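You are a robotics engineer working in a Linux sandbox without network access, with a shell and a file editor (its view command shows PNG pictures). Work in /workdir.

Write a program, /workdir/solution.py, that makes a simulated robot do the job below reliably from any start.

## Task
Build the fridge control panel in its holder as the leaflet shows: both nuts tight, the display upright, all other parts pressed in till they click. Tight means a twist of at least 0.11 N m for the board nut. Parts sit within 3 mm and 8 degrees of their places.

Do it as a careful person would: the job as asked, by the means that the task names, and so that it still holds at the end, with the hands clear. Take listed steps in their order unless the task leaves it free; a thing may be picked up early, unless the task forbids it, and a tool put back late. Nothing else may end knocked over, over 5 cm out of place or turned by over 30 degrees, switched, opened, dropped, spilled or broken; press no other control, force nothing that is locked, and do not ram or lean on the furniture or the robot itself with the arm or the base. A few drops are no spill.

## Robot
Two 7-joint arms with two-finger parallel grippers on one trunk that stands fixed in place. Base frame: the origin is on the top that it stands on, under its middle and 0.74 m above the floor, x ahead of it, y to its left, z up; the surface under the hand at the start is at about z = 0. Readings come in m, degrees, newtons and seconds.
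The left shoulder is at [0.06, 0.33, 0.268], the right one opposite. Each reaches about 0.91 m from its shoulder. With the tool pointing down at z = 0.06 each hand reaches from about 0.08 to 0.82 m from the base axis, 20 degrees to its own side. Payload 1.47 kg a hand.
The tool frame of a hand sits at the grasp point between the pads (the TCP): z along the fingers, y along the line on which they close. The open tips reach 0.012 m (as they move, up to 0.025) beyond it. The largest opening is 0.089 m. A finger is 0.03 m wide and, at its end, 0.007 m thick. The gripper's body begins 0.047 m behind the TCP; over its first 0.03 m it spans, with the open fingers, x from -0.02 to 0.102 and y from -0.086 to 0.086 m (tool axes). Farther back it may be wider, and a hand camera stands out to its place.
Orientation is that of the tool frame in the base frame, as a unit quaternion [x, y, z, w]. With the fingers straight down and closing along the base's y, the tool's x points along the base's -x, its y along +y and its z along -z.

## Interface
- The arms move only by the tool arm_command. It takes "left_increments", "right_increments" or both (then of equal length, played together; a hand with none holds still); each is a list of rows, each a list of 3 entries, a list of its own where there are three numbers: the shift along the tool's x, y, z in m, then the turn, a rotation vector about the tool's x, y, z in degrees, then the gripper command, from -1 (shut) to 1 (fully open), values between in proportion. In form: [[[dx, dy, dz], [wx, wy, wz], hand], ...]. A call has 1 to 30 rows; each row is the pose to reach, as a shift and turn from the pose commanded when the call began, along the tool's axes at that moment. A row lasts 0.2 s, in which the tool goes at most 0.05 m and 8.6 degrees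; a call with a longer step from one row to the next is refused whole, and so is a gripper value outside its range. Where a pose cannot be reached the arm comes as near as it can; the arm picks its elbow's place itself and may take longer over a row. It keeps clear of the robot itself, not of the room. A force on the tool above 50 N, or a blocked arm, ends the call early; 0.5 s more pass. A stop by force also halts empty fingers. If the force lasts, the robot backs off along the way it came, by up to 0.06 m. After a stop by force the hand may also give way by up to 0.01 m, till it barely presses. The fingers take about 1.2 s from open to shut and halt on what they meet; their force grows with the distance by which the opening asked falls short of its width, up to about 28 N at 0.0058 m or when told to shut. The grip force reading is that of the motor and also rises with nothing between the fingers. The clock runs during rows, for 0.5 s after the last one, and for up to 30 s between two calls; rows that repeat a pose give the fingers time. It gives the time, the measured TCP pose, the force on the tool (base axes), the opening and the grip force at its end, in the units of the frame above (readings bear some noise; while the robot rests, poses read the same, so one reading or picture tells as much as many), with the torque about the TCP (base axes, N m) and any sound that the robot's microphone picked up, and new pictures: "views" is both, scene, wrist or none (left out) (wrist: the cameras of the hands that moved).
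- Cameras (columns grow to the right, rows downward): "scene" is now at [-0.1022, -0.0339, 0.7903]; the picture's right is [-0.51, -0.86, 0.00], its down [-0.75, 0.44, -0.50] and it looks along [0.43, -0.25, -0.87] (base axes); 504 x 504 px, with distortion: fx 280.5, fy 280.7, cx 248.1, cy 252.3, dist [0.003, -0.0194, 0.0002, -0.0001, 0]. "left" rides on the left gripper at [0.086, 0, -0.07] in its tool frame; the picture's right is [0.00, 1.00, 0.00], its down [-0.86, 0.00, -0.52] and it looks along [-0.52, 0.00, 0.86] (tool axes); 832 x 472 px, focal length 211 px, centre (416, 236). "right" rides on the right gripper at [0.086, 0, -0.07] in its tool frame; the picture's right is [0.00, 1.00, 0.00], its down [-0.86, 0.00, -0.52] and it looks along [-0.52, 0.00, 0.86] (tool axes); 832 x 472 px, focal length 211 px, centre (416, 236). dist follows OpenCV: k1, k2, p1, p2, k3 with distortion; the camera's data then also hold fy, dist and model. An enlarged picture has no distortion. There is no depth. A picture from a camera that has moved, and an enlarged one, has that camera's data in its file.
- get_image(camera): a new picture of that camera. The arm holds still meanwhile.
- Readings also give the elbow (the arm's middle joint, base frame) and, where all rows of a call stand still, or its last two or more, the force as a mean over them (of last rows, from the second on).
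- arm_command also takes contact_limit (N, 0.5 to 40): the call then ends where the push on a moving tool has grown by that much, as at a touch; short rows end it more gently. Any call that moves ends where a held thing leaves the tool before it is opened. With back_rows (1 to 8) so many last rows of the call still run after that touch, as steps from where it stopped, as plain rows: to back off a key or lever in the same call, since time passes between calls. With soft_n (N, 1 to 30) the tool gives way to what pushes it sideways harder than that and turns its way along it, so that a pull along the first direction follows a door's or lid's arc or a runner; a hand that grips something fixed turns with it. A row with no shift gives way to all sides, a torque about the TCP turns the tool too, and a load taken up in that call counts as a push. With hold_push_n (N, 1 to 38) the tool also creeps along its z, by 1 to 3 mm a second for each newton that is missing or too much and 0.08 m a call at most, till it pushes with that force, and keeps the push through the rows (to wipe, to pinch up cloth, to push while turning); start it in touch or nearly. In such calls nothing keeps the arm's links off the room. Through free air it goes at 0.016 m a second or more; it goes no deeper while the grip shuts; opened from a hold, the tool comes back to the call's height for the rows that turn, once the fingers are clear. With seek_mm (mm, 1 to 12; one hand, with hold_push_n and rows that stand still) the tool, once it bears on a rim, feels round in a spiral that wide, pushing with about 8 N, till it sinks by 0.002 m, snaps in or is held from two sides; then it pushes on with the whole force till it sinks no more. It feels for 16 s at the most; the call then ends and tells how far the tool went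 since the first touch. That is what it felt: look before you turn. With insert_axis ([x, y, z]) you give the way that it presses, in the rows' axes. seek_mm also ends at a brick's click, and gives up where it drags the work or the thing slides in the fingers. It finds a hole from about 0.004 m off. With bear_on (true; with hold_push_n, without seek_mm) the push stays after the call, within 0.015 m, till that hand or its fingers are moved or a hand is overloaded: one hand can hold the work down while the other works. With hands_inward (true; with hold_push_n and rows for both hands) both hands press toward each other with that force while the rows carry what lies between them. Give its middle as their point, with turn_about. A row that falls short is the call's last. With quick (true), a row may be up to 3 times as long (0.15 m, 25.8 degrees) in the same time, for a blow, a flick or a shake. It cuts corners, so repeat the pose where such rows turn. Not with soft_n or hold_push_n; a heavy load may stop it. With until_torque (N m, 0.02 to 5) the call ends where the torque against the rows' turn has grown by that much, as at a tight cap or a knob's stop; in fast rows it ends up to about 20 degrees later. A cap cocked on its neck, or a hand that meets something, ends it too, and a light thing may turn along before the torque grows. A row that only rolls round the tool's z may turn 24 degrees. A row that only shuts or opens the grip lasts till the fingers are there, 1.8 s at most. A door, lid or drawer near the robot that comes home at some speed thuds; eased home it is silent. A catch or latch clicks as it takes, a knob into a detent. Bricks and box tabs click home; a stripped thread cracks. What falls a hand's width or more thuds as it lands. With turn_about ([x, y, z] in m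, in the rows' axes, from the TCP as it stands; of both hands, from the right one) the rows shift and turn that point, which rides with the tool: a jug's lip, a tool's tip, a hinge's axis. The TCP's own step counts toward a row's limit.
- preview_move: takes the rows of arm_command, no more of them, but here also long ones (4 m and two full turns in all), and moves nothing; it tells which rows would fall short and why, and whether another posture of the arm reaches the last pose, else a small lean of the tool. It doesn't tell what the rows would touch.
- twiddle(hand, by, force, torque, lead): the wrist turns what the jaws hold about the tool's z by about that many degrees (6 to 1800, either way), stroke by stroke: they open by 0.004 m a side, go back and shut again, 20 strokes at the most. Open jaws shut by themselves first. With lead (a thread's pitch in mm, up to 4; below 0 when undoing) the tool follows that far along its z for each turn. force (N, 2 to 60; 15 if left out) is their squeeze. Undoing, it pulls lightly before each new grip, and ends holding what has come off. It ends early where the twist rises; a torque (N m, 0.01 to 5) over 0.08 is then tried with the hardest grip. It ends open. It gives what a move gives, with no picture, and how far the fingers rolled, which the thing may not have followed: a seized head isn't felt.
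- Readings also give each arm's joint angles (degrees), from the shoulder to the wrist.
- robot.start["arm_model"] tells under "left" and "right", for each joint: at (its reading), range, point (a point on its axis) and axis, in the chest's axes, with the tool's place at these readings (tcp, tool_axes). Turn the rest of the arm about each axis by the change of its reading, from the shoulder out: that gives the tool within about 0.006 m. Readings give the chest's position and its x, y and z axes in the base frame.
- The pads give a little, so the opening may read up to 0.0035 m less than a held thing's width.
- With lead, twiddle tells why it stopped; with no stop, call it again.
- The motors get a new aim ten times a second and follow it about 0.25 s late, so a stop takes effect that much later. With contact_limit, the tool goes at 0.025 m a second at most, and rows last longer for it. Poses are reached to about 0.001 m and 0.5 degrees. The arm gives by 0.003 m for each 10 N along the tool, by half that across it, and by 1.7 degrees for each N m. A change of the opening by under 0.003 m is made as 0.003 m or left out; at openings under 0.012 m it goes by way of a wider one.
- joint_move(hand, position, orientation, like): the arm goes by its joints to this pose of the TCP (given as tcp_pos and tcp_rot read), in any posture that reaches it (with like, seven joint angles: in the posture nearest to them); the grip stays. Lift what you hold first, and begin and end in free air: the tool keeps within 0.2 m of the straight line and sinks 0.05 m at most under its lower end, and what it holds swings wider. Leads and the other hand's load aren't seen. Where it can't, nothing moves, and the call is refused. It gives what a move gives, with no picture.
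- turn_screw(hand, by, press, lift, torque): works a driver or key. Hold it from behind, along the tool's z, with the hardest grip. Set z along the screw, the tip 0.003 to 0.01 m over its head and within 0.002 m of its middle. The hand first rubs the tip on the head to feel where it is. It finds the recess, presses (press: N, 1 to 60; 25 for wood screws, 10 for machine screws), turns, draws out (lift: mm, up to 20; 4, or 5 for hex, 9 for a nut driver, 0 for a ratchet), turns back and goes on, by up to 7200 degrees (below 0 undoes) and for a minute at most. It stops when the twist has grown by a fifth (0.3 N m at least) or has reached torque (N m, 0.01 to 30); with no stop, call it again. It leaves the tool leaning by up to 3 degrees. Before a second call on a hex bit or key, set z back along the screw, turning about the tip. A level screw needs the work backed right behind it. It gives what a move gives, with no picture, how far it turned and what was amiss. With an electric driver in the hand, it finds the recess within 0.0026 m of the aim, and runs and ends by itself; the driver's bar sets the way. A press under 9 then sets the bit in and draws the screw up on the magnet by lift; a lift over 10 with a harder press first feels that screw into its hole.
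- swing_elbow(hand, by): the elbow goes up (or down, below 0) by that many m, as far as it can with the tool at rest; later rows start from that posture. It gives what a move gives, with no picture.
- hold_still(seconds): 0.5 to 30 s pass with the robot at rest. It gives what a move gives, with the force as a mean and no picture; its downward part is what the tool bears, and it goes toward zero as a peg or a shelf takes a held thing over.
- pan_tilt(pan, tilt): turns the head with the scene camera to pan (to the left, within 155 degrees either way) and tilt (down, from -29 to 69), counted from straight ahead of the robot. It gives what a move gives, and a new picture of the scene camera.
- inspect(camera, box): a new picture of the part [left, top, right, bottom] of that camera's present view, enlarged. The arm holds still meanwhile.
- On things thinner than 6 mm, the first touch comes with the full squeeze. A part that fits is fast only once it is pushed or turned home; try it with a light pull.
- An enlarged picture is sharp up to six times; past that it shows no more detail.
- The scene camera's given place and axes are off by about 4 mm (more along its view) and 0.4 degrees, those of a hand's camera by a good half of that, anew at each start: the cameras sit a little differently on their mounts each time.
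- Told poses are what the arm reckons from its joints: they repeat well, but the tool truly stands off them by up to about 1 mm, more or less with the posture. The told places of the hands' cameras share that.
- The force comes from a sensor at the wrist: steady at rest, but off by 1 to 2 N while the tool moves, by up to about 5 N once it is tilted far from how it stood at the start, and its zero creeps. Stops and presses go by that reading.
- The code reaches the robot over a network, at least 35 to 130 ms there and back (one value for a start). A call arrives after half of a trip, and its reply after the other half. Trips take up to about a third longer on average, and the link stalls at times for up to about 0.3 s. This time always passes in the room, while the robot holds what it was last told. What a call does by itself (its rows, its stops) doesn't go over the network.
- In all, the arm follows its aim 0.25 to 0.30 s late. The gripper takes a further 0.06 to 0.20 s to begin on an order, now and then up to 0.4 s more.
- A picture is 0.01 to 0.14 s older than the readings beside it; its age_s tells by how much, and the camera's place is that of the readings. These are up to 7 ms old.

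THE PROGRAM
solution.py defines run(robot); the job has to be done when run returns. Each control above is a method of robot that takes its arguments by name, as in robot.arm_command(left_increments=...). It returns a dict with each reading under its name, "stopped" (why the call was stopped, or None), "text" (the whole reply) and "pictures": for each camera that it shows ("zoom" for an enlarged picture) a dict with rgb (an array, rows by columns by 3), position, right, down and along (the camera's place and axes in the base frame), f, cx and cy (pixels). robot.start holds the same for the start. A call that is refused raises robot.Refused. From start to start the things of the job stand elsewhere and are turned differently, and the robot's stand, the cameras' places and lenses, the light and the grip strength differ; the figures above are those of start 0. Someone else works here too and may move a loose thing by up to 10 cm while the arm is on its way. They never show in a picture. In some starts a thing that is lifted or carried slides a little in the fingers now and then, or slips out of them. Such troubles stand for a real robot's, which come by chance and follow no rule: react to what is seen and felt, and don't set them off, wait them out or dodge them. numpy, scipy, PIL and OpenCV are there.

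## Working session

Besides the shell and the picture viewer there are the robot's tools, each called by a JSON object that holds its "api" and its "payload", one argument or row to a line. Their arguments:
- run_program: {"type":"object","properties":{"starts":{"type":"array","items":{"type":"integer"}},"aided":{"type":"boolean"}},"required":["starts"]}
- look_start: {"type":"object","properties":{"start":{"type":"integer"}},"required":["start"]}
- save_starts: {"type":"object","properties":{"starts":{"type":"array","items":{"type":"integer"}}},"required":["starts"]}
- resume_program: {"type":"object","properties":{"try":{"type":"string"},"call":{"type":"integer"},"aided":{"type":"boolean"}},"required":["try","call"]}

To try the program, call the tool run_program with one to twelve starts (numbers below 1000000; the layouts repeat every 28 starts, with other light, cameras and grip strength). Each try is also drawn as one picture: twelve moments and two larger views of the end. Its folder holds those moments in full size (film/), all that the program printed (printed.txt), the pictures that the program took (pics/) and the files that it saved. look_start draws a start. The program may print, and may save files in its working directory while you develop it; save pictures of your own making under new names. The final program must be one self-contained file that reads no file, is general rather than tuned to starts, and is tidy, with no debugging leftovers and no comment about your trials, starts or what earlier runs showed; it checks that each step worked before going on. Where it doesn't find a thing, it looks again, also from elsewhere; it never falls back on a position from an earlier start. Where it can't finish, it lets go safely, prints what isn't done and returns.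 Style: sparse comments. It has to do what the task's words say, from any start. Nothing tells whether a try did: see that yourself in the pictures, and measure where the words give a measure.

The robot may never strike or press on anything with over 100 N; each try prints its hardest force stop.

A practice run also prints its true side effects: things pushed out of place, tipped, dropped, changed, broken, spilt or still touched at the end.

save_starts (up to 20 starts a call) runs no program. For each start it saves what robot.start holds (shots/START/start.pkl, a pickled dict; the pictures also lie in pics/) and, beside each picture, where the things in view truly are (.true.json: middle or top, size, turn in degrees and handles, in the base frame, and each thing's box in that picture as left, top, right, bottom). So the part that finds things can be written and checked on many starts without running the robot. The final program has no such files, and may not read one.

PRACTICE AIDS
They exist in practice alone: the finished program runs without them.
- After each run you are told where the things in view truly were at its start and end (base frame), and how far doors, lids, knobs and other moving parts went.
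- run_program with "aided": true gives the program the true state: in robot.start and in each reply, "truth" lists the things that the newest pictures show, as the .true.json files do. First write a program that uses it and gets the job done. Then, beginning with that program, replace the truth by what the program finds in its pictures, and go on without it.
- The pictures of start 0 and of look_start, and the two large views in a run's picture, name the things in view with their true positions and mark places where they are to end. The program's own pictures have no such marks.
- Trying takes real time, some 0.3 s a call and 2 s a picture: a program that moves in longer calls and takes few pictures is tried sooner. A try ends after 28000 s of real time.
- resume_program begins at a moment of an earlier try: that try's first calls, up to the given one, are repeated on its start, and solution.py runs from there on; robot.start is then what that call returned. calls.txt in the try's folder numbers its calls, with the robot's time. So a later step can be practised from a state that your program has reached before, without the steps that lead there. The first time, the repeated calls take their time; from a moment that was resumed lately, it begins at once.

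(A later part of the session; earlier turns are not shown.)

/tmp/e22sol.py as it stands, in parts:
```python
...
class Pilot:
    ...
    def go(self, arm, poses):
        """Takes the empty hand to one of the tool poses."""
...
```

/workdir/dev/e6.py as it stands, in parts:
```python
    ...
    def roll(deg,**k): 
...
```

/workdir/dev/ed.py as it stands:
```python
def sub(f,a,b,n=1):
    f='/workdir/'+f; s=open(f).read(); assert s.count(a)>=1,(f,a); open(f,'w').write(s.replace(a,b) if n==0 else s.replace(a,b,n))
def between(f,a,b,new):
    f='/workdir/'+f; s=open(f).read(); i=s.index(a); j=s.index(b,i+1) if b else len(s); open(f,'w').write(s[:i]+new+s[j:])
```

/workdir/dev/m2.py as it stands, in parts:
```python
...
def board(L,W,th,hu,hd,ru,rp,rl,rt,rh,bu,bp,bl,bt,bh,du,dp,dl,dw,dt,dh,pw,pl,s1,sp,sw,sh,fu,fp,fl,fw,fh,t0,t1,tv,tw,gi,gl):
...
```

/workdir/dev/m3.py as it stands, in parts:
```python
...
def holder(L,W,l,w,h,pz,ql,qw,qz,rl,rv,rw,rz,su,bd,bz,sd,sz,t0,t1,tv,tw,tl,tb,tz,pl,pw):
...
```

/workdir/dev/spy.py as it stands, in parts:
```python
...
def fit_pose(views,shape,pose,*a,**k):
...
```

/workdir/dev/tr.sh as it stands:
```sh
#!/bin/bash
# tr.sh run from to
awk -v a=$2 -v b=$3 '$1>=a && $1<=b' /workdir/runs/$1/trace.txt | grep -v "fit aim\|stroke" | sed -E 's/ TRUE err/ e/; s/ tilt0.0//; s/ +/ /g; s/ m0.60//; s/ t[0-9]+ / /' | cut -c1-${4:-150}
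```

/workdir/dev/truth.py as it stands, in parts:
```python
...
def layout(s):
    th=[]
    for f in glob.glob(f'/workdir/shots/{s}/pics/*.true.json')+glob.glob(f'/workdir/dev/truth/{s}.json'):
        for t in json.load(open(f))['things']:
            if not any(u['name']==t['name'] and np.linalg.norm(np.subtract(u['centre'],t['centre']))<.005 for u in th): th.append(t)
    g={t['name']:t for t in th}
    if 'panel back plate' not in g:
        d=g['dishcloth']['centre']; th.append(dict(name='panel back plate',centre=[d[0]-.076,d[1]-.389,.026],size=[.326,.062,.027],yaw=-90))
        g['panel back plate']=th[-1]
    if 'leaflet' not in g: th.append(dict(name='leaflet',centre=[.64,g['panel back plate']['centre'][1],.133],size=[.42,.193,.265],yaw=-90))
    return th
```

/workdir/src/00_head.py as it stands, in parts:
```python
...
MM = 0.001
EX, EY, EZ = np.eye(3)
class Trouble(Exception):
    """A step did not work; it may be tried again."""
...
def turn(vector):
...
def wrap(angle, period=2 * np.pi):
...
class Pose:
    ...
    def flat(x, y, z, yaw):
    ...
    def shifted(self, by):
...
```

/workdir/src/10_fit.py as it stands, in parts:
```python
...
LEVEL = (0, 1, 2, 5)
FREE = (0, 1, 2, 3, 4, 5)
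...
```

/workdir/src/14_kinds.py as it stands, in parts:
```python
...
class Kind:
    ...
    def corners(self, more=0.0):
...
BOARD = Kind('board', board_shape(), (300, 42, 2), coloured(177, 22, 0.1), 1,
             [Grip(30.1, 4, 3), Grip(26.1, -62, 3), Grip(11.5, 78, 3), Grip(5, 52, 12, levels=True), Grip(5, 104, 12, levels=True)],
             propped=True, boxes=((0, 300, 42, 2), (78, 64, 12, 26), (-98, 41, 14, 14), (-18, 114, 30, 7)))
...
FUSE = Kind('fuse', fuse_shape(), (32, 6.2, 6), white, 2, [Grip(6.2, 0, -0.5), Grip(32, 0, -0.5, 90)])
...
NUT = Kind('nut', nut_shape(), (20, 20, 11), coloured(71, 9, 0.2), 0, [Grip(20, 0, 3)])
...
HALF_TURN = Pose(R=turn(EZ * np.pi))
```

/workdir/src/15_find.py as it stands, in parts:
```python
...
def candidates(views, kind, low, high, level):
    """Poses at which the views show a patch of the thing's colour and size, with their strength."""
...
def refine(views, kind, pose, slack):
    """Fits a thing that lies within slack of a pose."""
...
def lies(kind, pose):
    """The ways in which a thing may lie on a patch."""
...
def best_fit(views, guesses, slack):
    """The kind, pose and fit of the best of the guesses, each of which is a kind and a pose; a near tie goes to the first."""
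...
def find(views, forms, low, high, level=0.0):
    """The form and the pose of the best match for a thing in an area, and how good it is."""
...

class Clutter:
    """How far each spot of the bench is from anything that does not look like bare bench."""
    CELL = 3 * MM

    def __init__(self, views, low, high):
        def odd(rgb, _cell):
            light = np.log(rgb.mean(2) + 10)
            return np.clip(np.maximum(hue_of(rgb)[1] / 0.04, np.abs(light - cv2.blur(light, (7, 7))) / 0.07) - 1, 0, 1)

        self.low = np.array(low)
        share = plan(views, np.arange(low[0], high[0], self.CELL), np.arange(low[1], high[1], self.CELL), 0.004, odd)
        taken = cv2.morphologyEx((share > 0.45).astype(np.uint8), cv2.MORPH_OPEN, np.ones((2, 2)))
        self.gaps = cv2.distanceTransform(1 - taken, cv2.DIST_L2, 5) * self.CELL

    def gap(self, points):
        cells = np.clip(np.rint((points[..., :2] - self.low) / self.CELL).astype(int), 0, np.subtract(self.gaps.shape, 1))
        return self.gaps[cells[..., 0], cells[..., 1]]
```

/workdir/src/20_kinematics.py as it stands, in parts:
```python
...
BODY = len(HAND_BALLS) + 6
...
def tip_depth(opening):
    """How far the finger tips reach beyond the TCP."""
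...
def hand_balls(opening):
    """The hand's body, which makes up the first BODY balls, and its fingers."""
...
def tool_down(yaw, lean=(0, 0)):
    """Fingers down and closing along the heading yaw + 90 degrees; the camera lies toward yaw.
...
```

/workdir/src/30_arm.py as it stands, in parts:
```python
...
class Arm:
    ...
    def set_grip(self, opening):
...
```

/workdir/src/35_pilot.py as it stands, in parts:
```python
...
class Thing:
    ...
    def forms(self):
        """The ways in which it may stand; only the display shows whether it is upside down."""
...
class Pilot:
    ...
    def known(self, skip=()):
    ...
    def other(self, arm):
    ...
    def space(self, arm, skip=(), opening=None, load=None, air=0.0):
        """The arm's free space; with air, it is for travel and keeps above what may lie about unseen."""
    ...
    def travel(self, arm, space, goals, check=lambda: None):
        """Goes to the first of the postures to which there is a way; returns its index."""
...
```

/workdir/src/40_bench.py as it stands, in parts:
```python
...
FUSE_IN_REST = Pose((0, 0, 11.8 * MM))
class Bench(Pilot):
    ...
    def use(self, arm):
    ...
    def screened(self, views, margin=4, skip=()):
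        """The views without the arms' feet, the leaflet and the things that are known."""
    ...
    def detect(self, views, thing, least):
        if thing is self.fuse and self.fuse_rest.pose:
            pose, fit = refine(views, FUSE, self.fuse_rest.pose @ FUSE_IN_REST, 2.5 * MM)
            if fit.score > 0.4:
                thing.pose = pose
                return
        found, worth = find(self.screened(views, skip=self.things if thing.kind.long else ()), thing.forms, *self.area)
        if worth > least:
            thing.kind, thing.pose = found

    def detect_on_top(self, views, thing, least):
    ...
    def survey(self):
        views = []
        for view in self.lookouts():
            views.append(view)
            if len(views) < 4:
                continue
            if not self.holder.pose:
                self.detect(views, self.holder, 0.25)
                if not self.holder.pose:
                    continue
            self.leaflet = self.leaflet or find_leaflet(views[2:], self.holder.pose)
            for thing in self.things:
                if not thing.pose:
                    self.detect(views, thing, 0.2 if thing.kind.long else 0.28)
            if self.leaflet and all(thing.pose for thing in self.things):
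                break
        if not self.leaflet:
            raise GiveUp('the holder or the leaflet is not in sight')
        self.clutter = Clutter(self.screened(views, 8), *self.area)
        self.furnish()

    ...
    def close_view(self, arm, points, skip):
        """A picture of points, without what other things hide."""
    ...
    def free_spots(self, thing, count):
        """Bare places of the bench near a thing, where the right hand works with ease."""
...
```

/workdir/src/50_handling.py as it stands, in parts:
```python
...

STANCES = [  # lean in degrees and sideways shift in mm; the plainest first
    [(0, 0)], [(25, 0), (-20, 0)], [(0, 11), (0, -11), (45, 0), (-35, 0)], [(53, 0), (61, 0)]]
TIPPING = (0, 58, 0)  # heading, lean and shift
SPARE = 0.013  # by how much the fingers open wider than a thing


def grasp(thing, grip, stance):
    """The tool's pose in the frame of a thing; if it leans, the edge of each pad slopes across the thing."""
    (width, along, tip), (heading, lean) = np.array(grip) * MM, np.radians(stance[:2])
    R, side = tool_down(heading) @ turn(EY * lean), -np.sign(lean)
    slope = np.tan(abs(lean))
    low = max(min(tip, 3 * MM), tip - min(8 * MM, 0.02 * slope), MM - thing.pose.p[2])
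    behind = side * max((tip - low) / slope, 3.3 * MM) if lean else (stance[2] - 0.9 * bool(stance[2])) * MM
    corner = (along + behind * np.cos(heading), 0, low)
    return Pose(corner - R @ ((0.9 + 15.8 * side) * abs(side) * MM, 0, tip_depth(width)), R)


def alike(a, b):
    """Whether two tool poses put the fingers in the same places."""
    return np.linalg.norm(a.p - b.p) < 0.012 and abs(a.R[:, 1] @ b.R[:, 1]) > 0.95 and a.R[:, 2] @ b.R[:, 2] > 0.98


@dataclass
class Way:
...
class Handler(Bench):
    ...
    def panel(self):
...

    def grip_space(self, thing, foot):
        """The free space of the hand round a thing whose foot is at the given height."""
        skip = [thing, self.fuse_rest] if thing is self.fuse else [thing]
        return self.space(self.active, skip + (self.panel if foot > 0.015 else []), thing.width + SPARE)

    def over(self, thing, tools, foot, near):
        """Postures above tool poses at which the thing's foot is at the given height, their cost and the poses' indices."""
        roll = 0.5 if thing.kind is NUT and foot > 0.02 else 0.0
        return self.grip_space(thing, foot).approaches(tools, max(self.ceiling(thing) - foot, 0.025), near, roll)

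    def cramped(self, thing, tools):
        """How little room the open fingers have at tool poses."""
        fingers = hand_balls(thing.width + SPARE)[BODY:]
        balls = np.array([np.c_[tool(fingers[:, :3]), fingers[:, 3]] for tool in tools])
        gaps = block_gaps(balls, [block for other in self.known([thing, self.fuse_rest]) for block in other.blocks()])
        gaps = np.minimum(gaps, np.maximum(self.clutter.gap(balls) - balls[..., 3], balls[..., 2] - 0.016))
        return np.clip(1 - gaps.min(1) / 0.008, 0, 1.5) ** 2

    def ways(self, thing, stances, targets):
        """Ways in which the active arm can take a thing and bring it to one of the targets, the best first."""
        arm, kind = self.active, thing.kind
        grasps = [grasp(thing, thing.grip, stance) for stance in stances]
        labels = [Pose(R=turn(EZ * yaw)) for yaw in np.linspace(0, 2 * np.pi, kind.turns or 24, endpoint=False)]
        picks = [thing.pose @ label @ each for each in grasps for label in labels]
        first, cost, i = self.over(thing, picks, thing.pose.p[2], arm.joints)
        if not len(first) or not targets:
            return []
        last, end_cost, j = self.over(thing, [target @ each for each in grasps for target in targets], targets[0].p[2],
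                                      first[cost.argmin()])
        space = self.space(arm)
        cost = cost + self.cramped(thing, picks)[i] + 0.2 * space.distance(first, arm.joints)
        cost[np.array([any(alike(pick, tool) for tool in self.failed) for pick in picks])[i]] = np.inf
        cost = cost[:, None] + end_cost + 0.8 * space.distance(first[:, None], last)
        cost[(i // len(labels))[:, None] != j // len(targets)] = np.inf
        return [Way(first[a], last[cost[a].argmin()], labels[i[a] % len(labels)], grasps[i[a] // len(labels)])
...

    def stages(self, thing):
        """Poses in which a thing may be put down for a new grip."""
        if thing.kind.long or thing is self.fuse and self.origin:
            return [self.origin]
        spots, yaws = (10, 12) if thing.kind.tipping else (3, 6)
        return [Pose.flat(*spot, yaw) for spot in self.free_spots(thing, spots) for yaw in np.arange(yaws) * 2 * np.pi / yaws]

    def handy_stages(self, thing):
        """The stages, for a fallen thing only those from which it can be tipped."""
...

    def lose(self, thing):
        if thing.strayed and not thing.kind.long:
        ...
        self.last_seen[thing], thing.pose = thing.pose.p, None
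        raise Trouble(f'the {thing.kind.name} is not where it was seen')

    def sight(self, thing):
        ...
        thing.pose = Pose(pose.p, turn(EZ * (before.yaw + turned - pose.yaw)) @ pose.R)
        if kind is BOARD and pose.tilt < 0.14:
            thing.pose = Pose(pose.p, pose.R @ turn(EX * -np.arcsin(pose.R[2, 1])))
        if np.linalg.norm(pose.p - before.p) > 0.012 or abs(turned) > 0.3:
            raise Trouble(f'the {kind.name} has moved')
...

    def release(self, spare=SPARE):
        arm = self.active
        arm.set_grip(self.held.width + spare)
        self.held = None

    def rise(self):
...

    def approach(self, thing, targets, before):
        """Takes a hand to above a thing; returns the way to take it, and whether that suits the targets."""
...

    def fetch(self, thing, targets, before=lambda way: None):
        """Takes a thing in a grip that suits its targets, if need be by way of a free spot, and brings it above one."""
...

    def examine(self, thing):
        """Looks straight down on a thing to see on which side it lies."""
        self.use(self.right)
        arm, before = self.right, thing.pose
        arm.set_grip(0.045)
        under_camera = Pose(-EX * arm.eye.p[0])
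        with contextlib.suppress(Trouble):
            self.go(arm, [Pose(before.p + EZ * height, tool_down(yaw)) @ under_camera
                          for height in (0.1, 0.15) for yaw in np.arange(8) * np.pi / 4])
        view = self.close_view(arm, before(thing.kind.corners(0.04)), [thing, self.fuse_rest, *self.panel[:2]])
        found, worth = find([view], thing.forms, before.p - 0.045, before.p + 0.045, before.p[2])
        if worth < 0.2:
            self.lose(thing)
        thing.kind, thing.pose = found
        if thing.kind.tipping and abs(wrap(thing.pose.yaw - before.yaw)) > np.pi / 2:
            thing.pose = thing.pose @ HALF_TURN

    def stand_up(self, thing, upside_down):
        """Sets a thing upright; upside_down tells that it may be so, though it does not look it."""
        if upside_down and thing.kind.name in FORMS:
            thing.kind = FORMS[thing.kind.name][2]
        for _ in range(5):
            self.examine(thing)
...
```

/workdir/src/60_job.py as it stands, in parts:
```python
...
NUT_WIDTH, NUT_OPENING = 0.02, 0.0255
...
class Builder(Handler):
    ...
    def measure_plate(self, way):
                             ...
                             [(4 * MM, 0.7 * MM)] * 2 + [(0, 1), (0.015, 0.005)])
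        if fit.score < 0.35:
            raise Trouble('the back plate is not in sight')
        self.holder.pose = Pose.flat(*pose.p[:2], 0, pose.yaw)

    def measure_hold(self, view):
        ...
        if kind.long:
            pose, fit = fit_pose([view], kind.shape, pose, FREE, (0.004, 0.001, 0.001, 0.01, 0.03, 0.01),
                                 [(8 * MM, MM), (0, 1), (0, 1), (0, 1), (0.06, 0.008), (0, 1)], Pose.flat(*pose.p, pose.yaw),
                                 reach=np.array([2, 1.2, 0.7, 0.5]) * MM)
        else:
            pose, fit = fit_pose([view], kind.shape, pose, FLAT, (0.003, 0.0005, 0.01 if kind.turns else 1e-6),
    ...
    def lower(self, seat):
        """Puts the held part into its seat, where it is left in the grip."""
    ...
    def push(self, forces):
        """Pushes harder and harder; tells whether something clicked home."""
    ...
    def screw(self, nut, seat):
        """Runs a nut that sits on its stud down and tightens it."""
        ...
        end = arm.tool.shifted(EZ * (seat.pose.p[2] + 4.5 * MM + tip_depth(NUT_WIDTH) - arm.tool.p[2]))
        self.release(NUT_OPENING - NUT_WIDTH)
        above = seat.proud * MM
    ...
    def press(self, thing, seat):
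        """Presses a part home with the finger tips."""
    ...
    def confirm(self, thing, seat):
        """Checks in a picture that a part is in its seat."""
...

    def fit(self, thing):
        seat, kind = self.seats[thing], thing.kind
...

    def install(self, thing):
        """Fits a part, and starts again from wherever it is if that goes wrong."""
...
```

```bash
cd /workdir; dev/tr.sh 028_start9 536 580; echo; dev/tr.sh 028_start22 536 650; echo; dev/tr.sh 028_start8 40 62; echo; dev/tr.sh 028_start1 40 105
```

```text
 537 take == fuse right o6.5 lean25 q[-14. -4. 47. 146. -29. 48. 126.]
 539 DROPPED fuse
 539 RAISE fit Trouble the fuse is not in the fingers
 545 search fuse [ 390.7 -203.4 11.8] e[15.7 15.6 11.8] yaw-0.1 tilt14 z[-0.001, 0.007]
 548 RAISE stand_up Trouble the fuse is not where it was seen
 551 search fuse [ 375.9 -218.2 0. ] e[ 0.9 0.8 -0. ] yaw0.5 tilt14 z[-0.001, 0.007]
 554 stand_up 
 557 best sight fuse s0.92 n96 d[-2.9 -1.8 0. ] e[-0.2 -0.1 0. ] yaw0.6 tilt14 z[-0.001, 0.007]
 557 RAISE take Trouble the fuse needs another grip
 560 stand_up 
 563 RAISE fit Trouble the fuse is out of reach
 568 stand_up 
 570 RAISE fit Trouble the fuse is out of reach
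 575 stand_up 
 577 RAISE fit Trouble the fuse is out of reach

 536 take == fuse right o6.4 lean25 q[ 40. 10. 9. 135. 44. 24. -86.]
 538 DROPPED fuse
 538 RAISE fit Trouble the fuse is not in the fingers
 543 search fuse [361.1 59.8 11.8] e[12.1 32.8 11.8] yaw-43.6 tilt152 z[-0.001, 0.008]
 546 stand_up 
 550 best sight fuse s0.62 n96 d[-4.8 -1.6 0. ] e[-3.2 3.1 11.8] yaw-0.2 tilt152 z[-0.001, 0.008]
 552 sink -0.7 of 18 F[ 0.2 0.3 -0.1]
 554 RAISE take Trouble the fuse is not where it was seen
 559 search fuse [359.8 60.1 11.8] e[10.8 33.1 11.8] yaw-42.1 tilt152 z[-0.001, 0.008]
 562 stand_up 
 566 best sight fuse s0.53 n96 d[-4.6 -2.7 0. ] e[-2.3 1.1 11.8] yaw-0.3 tilt152 z[-0.001, 0.008]
 570 sink 0.1 of 18 F[ 0. 0.4 -0.1]
 572 RAISE take Trouble the fuse is not where it was seen
 577 search fuse [360.1 60.4 11.8] e[11.1 33.4 11.8] yaw-40.5 tilt152 z[-0.001, 0.008]
 580 RAISE stand_up Trouble the fuse is not where it was seen
 583 search fuse [ 555.3 -235. 0. ] e[ 206.3 -262. 0. ] yaw-44.6 tilt152 z[-0.001, 0.008]
 586 stand_up 
 590 RAISE fit Trouble the fuse is out of reach
 595 stand_up 
 597 RAISE fit Trouble the fuse is out of reach
 600 stand_up 
 601 RAISE fit Trouble the fuse is out of reach
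 606 stand_up 
 608 RAISE fit Trouble the fuse is out of reach
 613 stand_up 
 615 RAISE fit Trouble the fuse is out of reach
 618 RAISE stand_up Trouble the fuse is not where it was seen
 621 search fuse [ 557.2 -295.1 0. ] e[ 208.2 -322.1 0. ] yaw-42.4 tilt152 z[-0.001, 0.008]
 625 RAISE stand_up Trouble the fuse is not where it was seen
 629 search fuse [ 319.8 -342.9 0. ] e[ -29.2 -369.9 -0. ] yaw53.7 tilt152 z[-0.001, 0.008]
 632 stand_up 
 634 RAISE fit Trouble the fuse is out of reach
 639 stand_up 
 641 RAISE fit Trouble the fuse is out of reach
 646 stand_up 
 648 RAISE fit Trouble the fuse is out of reach

 41 sink -0.4 of 18 F[ 0. -0.2 0. ]
 43 take == board right o26.0 lean0 q[ 35. -43. 6. 179. 6. 44. 125.]
 45 DROPPED board
 45 RAISE fit Trouble the board is not in the fingers
 55 search board [ 253.9 -260.2 8.4] e[-0.9 -0.2 0.3] yaw0.2 tilt24 z[0.0, 0.041]
 58 RAISE fit Trouble the board is out of reach
 60 RAISE fit Trouble the board is out of reach
 62 RAISE fit Trouble the board is out of reach

 41 sink -0.6 of 18 F[-0.1 -0.1 0.1]
 43 take == board right o30.1 lean0 q[ 43. -19. 42. 160. 21. 36. -21.]
 45 DROPPED board
 45 RAISE fit Trouble the board is not in the fingers
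 52 search board [120.9 -40.7 0.5] e[-1.2 0.3 0.5] yaw0.2 tilt0 z[0.0, 0.026]
 58 fit measure_plate pin/plate s0.74 n491 d[-0.3 0.1 0.6] r[0. 0. 0.] 
 62 best sight board s0.87 m0.97 n865 d[2.1 0.8 0.3] tilt0.5 e[1. 1.1 0.8] yaw0.0 tilt0 z[0.0, 0.026]
 67 sink -0.0 of 18 F[-0.1 -0.2 0.3]
 69 take == board right o30.1 lean1 q[ 64. -18. 16. 162. 8. 34. -12.]
 72 fit measure_hold board s0.88 n643 d[-0.7 -0. -2. ] r[ 0. -0.3 0. ] e[ 1. -0.5 2. ] yaw-0.1 tilt0 z[0.047, 0.074]
 77 fit measure_hold board s0.88 n645 d[-0.1 -0. -0.1] r[-0.1 -0. 0. ] e[0.9 0.3 1.4] yaw-0.1 tilt1 z[0.04, 0.069]
 79 STOP arm_command stopped in row 18 (right hand): the held thing left the tool; the commanded pose is now the measured one
 80 sink 0.0 of 18 F[ 0.1 -0.1 0. ]
 80 RAISE fit Trouble the board is not in the fingers
 92 search board [ 315.6 -167.2 18. ] e[ 1.1 -2.7 -8. ] yaw-0.5 tilt0 z[0.026, 0.052]
 97 fit measure_plate pin/plate s0.34 n432 d[2. 3.9 0. ] r[0. 0. 1.3] 
 97 RAISE fit Trouble the back plate is not in sight
 102 fit measure_plate pin/plate s0.33 n433 d[ 3.5 3.9 -0. ] r[0. 0. 1.2] 
 102 RAISE fit Trouble the back plate is not in sight
```

```bash
cd /workdir && for d in runs/0*; do [ -f $d/trace.txt ] || continue; n=$(grep -c "take ==" $d/trace.txt); s=$(grep -B0 "not in the fingers\|DROPPED\|slid in" $d/trace.txt | awk '/DROPPED/{d=$1;next} $1!=d{printf "%s:%s ",$1,$(NF-5)}'); m=$(grep -c "has moved\|not where" $d/trace.txt); echo "$(basename $d) takes=$n moved=$m $s"; done | cut -c1-150
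```

```text
019_start1 takes=5 moved=0 
019_start11 takes=977 moved=0 
019_start2 takes=1 moved=0 
019_start20 takes=12 moved=0 
019_start25 takes=0 moved=0 
019_start6 takes=2 moved=0 
020_start1 takes=12 moved=0 63:nut 
020_start2 takes=2 moved=0 47:board 
020_start56 takes=2 moved=0 
020_start59 takes=3 moved=0 
020_start6 takes=12 moved=7 73:nut 
020_start63 takes=0 moved=0 75:board 
020_start69 takes=2 moved=0 
020_start70 takes=5 moved=0 194:nut 
020_start73 takes=17 moved=0 
020_start75 takes=14 moved=0 
020_start80 takes=12 moved=0 
020_start82 takes=0 moved=0 
024_start16 takes=3 moved=0 
024_start6 takes=2 moved=0 
025_start16 takes=10 moved=0 
025_start6 takes=10 moved=0 252:nut 
026_start1 takes=0 moved=0 
026_start16 takes=0 moved=0 
026_start20 takes=0 moved=0 
026_start4 takes=0 moved=0 
027_start1 takes=8 moved=0 
027_start16 takes=13 moved=0 
027_start20 takes=30 moved=6 
027_start4 takes=7 moved=9 
028_start1 takes=2 moved=0 
028_start20 takes=9 moved=0 
028_start22 takes=8 moved=5 
028_start4 takes=5 moved=14 
028_start8 takes=1 moved=0 
028_start9 takes=9 moved=2 awk: cmd. line:1: (FILENAME=- FNR=3) fatal: attempt to access field -4
awk: cmd. line:1: (FILENAME=- FNR=3) fatal: attempt to access field -4
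awk: cmd. line:1: (FILENAME=- FNR=3) fatal: attempt to access field -4
awk: cmd. line:1: (FILENAME=- FNR=3) fatal: attempt to access field -4
awk: cmd. line:1: (FILENAME=- FNR=3) fatal: attempt to access field -4
awk: cmd. line:1: (FILENAME=- FNR=3) fatal: attempt to access field -4
```

```bash
cd /workdir && for d in runs/019* runs/020* runs/024* runs/027* runs/028*; do [ -f $d/trace.txt ] || continue; echo "$(basename $d): $(grep -i 'left the tool\|not in the fingers\|DROPPED\|slid\|slip' $d/trace.txt | sed -E 's/^ *([0-9]+) t[0-9]+ /\1 /; s/RAISE [a-z_]+ Trouble the//; s/STOP arm_command stopped in row.*left the tool.*/LEFT/; s/is not in the fingers/nif/' | head -8 | tr '\n' ';' | cut -c1-200)"; done
```

```text
019_start1: 48 STOP joint_move stopped (right hand): the held thing left the tool; the commanded pose is now the measured one;
019_start11: 
019_start2: 45 STOP joint_move stopped (right hand): the held thing left the tool; the commanded pose is now the measured one;
019_start20: 
019_start25: 
019_start6: 
020_start1: 63  nut nif;
020_start2: 47 LEFT;47  board nif;
020_start56: 
020_start59: 
020_start6: 73  nut nif;484 STOP joint_move stopped (right hand): the held thing left the tool; the commanded pose is now the measured one;
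020_start63: 75 LEFT;75  board nif;
020_start69: 
020_start70: 194 LEFT;194  nut nif;
020_start73: 
020_start75: 
020_start80: 
020_start82: 
024_start16: 
024_start6: 48 STOP joint_move stopped (right hand): the held thing left the tool; the commanded pose is now the measured one;
027_start1: 50 DROPPED board;50  board nif;94 DROPPED nut;94  nut nif;282 DROPPED nut;282  nut nif;466 DROPPED fuse;466  fuse nif;
027_start16: 
027_start20: 
027_start4: 48 DROPPED board;48  board nif;107 DROPPED nut;107  nut nif;342 DROPPED nut;342  nut nif;539 DROPPED fuse;539  fuse nif;
028_start1: 45 DROPPED board;45  board nif;79 LEFT;80  board nif;
028_start20: 
028_start22: 46 DROPPED board;46  board nif;103 DROPPED nut;103  nut nif;349 DROPPED nut;349  nut nif;538 DROPPED fuse;538  fuse nif;
028_start4: 47 DROPPED board;47  board nif;120 DROPPED nut;120  nut nif;327 DROPPED nut;327  nut nif;
028_start8: 45 DROPPED board;45  board nif;
028_start9: 68 DROPPED board;68  board nif;122 DROPPED nut;122  nut nif;339 DROPPED nut;339  nut nif;539 DROPPED fuse;539  fuse nif;
```

```bash
cd /workdir && grep -h "fit measure_plate" runs/0[12]*/trace.txt | awk '{print $6}' | sort | uniq -c | tr '\n' ' '; echo; grep -h "best sight" runs/02[078]*/trace.txt | grep -v "/" | sed -E 's/.*best sight ([a-z ]+) s([0-9.]+).*/\1 \2/' | sort | awk '{k=$1; a[k]=a[k]" "$NF} END{for(k in a) print k, substr(a[k],1,150)}'; python dev/show.py 2 0.6 028_start4:335,366
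```

```text
      1 s0.08       6 s0.09       2 s0.14       3 s0.15       2 s0.16       1 s0.31       1 s0.32       6 s0.33       4 s0.34       1 s0.60       1 s0.61       2 s0.62       1 s0.63       3 s0.64       1 s0.65       5 s0.66       2 s0.67       3 s0.68       4 s0.69       3 s0.70       5 s0.71       7 s0.72       2 s0.73      11 s0.74       1 s0.75       2 s0.76       1 s0.77       2 s0.80       3 s0.81       1 s0.83       1 s0.84       2 s0.89       1 s0.90 
relay  0.75 0.80
nut  0.75 0.90 0.90 0.91 0.91 0.91 0.91 0.91 0.92 0.92 0.92 0.92 0.92 0.92 0.92 0.92 0.93 0.93 0.94 0.94 0.94 0.94 0.94 0.95 0.95 0.96
board  0.04 0.86 0.86 0.86 0.86 0.87 0.87 0.87 0.87 0.88 0.89 0.89 0.89 0.89 0.90 0.90 0.91
fuse  0.33 0.35 0.35 0.36 0.36 0.36 0.38 0.40 0.42 0.53 0.62 0.79 0.92 0.93 0.93 0.95 0.95
buzzer  0.40 0.91 0.93 0.94 0.95 0.96 0.98
```

View /tmp/s.png

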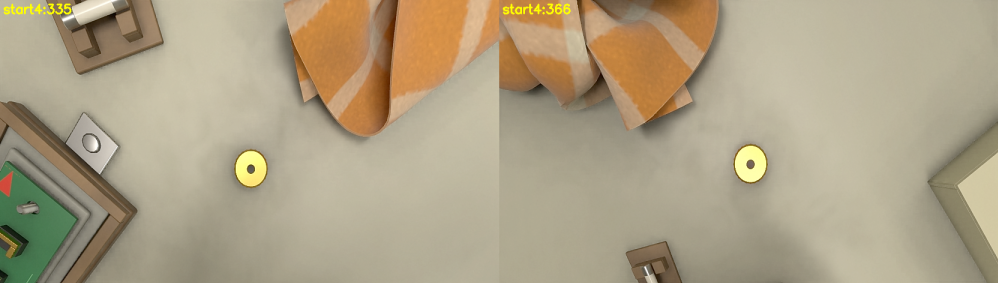

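```bash
cd /workdir && cat > /tmp/e1.py <<'EOF'
import sys; sys.path.insert(0,'/workdir/dev')
from ed import *
H='src/50_handling.py'
between(H,'STANCES = [','def alike','''STANCES = [  # lean in degrees and sideways shift in mm; the plainest first
    [(0, 0)], [(25, 0), (-20, 0)], [(0, 11), (0, -11)], [(45, 0), (-35, 0)], [(53, 0), (61, 0)]]
TIPPING = (0, 58, 0)  # heading, lean and shift


def grasp(thing, grip, stance):
    """The tool's pose in the frame of a thing; if it leans, the edge of each pad slopes across the thing."""
    width, along, tip = np.array([grip.width, grip.along, grip.tip]) * MM
    heading, lean = np.radians([stance[0] + grip.heading, stance[1]])
    R, side = tool_down(heading) @ turn(EY * lean), -np.sign(lean)
    slope = np.tan(abs(lean))
    low = max(min(tip, 3 * MM), tip - min(8 * MM, 0.02 * slope), MM - thing.pose.p[2])
    behind = side * max((tip - low) / slope, 3.3 * MM) if lean else (stance[2] - 0.9 * bool(stance[2])) * MM
    corner = (along + behind * np.cos(heading), behind * np.sin(heading), low)
    return Pose(corner - R @ ((0.9 + 15.8 * side) * abs(side) * MM, 0, tip_depth(width)), R)


def levelling(pose, height=0.0):
    """The turn about a line along a thing that takes away its roll."""
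    return Pose(EZ * height, turn(EX * -np.arcsin(pose.R[2, 1]))) @ Pose(-EZ * height)


''')
between(H,'    def grip_space','    def over','''    def rest_of(self, thing):
        """A list with the fuse's rest, if the thing lies in that or has just been taken from it."""
        source, rest = self.origin if thing is self.held else thing.pose, self.fuse_rest
        return [rest] if thing is self.fuse and rest.pose and np.linalg.norm(source.p - rest.pose(FUSE_IN_REST.p)) < 0.007 else []

    def grip_space(self, thing, foot):
        """The free space of the hand round a thing whose foot is at the given height."""
        return self.space(self.active, [thing] + self.rest_of(thing) + (self.panel if foot > 0.015 else []), thing.opening)

''')
sub(H,'hand_balls(thing.width + SPARE)[BODY:]','hand_balls(thing.opening)[BODY:]')
sub(H,'self.known([thing, self.fuse_rest]) for block','self.known([thing] + self.rest_of(thing)) for block')
sub(H,'''kind.turns or 24, endpoint=False)]
''','''kind.turns or 24, endpoint=False)]
        if thing.grip.levels:
            labels = [levelling(thing.pose, 0.019)]
''')
sub(H,'''        if thing.kind.long or thing is self.fuse and self.origin:
            return [self.origin]
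        spots, yaws = (10, 12) if thing.kind.tipping else (3, 6)
        return [Pose.flat(*spot, yaw) for spot in self.free_spots(thing, spots) for yaw in np.arange(yaws) * 2 * np.pi / yaws]
''','''        if thing.kind.long or thing is self.held and self.rest_of(thing):
            return [self.origin]
        spots, yaws = (10, 12) if thing.kind.tipping else (3, 6)
        return [Pose.flat(*spot[:2], 2 * MM * (thing is self.fuse), yaw)
                for spot in self.free_spots(thing, spots) for yaw in np.arange(yaws) * 2 * np.pi / yaws]
''')
sub(H,'''        if kind is BOARD and pose.tilt < 0.14:
            thing.pose = Pose(pose.p, pose.R @ turn(EX * -np.arcsin(pose.R[2, 1])))
''','''        if kind.propped and pose.tilt < 0.14:
            thing.pose = pose @ levelling(pose)
''')
sub(H,'''    def release(self, spare=SPARE):
        arm = self.active
        arm.set_grip(self.held.width + spare)
        self.held = None
''','''    def release(self, opening=None):
        self.active.set_grip(opening or self.held.opening)
        self.held = None
''')
between(H,'    def approach(','    def fetch','''    def options(self, thing):
        """Arms, grips and stances for a thing, the handiest first, and whether each serves without a new grip."""
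        kind = thing.kind
        options = [(self.right, kind.tipping, [TIPPING], True)] if kind.tipping and thing.pose.p[2] < 0.015 else []
        for (arm, spare), stances, grip in itertools.product(((self.right, 13), (self.right, 6), (self.left, 13)), STANCES, kind.grips):
            plain = arm is self.right and stances is STANCES[0] and not kind.tipping
            direct = kind.long or not grip.heading and (stances[0][0] > 0 if kind is FUSE else plain)
            options.append((arm, replace(grip, spare=spare), [(heading, *stance) for heading in (0, 180) for stance in stances], direct))
        return sorted(options, key=lambda option: (option[1].levels, kind is FUSE and not option[3]))

    def approach(self, thing, targets, before):
        """Takes a hand to above a thing; returns the way to take it, and whether that suits the targets."""
        for arm, thing.grip, stances, direct in self.options(thing):
            self.use(arm)
            ways = self.ways(thing, stances, (lambda: targets) if direct else lambda: self.handy_stages(thing))
            if ways:
                with contextlib.suppress(NoWay):
                    before(ways[0])
                    arm.set_grip(thing.opening)
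                    return ways[self.travel(arm, self.space(arm, air=0.005), [way.first for way in ways])], direct
        self.failed.clear()
        self.lose(thing, 'is out of reach')

''')
sub(H,"ways = self.ways(thing, stances, (lambda: targets) if direct else lambda: self.handy_stages(thing))","ways = self.ways(thing, stances, targets if direct else None)")
sub(H,'''        """Ways in which the active arm can take a thing and bring it to one of the targets, the best first."""''',
'''        """Ways in which the active arm can take a thing and bring it to a target, else to a stage; the best first."""''')
sub(H,'''        if not len(first) or not targets:
            return []
''','''        if len(first) and targets is None:
            targets = self.handy_stages(thing)
        if not len(first) or not targets:
            return []
''')
sub(H,'''    def lose(self, thing):''','''    def lose(self, thing, why='is not where it was seen'):''')
sub(H,"raise Trouble(f'the {thing.kind.name} is not where it was seen')","raise Trouble(f'the {thing.kind.name} {why}')")
between(H,'    def examine','    def stand_up','''    def examine(self, thing):
        """Looks at a thing from above and from a little aside, to see on which side and how high it lies."""
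        self.use(self.right)
        arm, before = self.right, thing.pose
        arm.set_grip(0.045)
        poses = [Pose(before.p + EZ * height, tool_down(yaw)) @ Pose(-EX * arm.eye.p[0])
                 for height in (0.1, 0.15) for yaw in np.arange(8) * np.pi / 4]
        views = []
        for _ in range(2):
            with contextlib.suppress(Trouble):
                self.go(arm, poses)
            views.append(self.close_view(arm, before(thing.kind.corners(0.04)), [thing, self.fuse_rest, *self.panel[:2]]))
            poses = [arm.tool @ Pose(aside) for aside in (0.05 * EY, -0.05 * EY, 0.05 * EX)]
        bases = [other for other in self.things if other.kind.long or other in (thing, self.fuse_rest)]
        found = find_near(self.screened(views, 2, bases), thing.forms, before)
        if not found:
            self.lose(thing)
        thing.kind, thing.pose = found
        if thing.kind.tipping and abs(wrap(thing.pose.yaw - before.yaw)) > np.pi / 2:
            thing.pose = thing.pose @ HALF_TURN

''')
sub('src/15_find.py','class Clutter:','''def find_near(views, forms, near):
    """The form and the pose of a small thing that two close views show near a pose, at whatever height."""
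    found, score = None, 0.55
    for level in (near.p[2], *np.arange(0, 0.06, 0.006)):
        patches = [Pose((*near.p[:2], level), near.R)]
        patches += [patch for patch, _ in candidates(views, forms[0], near.p - 0.045, near.p + 0.045, level)][:2]
        kind, pose, _ = best_fit(views, [(form, pose) for patch in patches for form in forms for pose in lies(form, patch)], 5 * MM)
        pose, fit = fit_pose(views, kind.shape, pose, LEVEL, (0.003, 0.003, 0.003, 0.05 if kind.turns else 1e-6))
        if fit.score > score and fit.count > 40:
            found, score = (kind, pose.shifted(-EZ * pose.p[2] * (pose.p[2] < 2.5 * MM))), fit.score
        if score > 0.75:
            break
    return found


class Clutter:''')
B='src/40_bench.py'
sub(B,'''        found, worth = find(self.screened(views, skip=self.things if thing.kind.long else ()), thing.forms, *self.area)
        if worth > least:
            thing.kind, thing.pose = found
''','''        views = self.screened(views, skip=self.things if thing.kind.long else ())
        for level in (0, 0.02) if thing.strayed and thing.kind.long else [0]:
            found, worth = find(views, thing.forms, *self.area, level)
            if worth > least:
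                (thing.kind, thing.pose), least = found, worth
''')
J='src/60_job.py'
sub(J,'''        if fit.score < 0.35:
            raise Trouble('the back plate is not in sight')
        self.holder.pose = Pose.flat(*pose.p[:2], 0, pose.yaw)
''','''        if fit.score > 0.5:
            self.holder.pose = Pose.flat(*pose.p[:2], 0, pose.yaw)
        elif not (self.cover if self.board.fitted else self.board).strayed:
            raise Trouble('the back plate is not in sight')
''')
sub(J,'''            pose, fit = fit_pose([view], kind.shape, pose, FREE, (0.004, 0.001, 0.001, 0.01, 0.03, 0.01),
                                 [(8 * MM, MM), (0, 1), (0, 1), (0, 1), (0.06, 0.008), (0, 1)], Pose.flat(*pose.p, pose.yaw),
                                 reach=np.array([2, 1.2, 0.7, 0.5]) * MM)
''','''            swivel = 0.08 * self.held.grip.levels
            search = [(8 * MM, MM), (0, 1), (4 * MM, 2 * MM), (0, 1), (0.06, 0.008), (swivel, 0.008)]
            pose, fit = fit_pose([view], kind.shape, pose, FREE, (0.004, 0.001, 0.002, 0.01, 0.03, 0.01 + swivel), search,
                                 Pose.flat(*pose.p, pose.yaw), reach=np.array([2, 1.2, 0.7, 0.5]) * MM)
''')
sub(J,'self.release(NUT_OPENING - NUT_WIDTH)','self.release(NUT_OPENING)')
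between(J,'    def fit(self','    def install','''    def fell_home(self, thing):
        """Whether a long part that was lost above its seat has dropped into it."""
        seat, kind = self.seats[thing], thing.kind
        if not kind.long or np.linalg.norm((self.last_seen.get(thing, EX) - seat.pose.p)[:2]) > 0.03:
            return False
        view = self.close_view(self.active, seat.pose(kind.corners(0.02)), [thing, self.holder])
        pose, fit = refine([view], kind, seat.pose, 3 * MM)
        return fit.score > 0.55 and np.linalg.norm(pose.p - seat.pose.p) < 3.5 * MM and pose.tilt < 0.02

    def insert(self, thing):
        """Brings a part into its seat and lets go of it; tells whether it is fast."""
        seat, kind = self.seats[thing], thing.kind
        self.fetch(thing, [seat.pose], self.measure_plate if kind.long else lambda way: None)
        self.lower(seat)
        if kind is NUT:
            self.screw(thing, seat)
            return True
        clicked = kind not in (BOARD, FUSE) and self.push((9, 16))
        self.release(thing.width + min(thing.grip.spare, 8) * MM)
        return clicked

    def fit(self, thing, upside_down):
        seat, fast = self.seats[thing], False
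        if thing.pose or not self.fell_home(thing):
            if not thing.pose:
                self.search(thing, self.last_seen.get(thing))
            if thing.strayed and not thing.kind.long:
                self.stand_up(thing, upside_down)
            fast = self.insert(thing)
        thing.pose = seat.pose
        if not fast and thing is not self.board:
            self.press(thing, seat)
        self.confirm(thing, seat)
        thing.fitted = True

''')
sub(J,'''                if not thing.pose:
                    self.search(thing, self.last_seen.get(thing))
                if thing.strayed and not thing.kind.long:
                    self.stand_up(thing, upside_down)
                return self.fit(thing)
''','''                return self.fit(thing, upside_down)
''')
EOF
python /tmp/e1.py && grep -n "SPARE" src/*.py dev/{p1,smoke,f5,spy,e30}.py
```

```text
dev/p1.py:33:                w=ways[0]; B.link.readings[arm.side+'_opening']=th.width+SPARE; B.n=0
```

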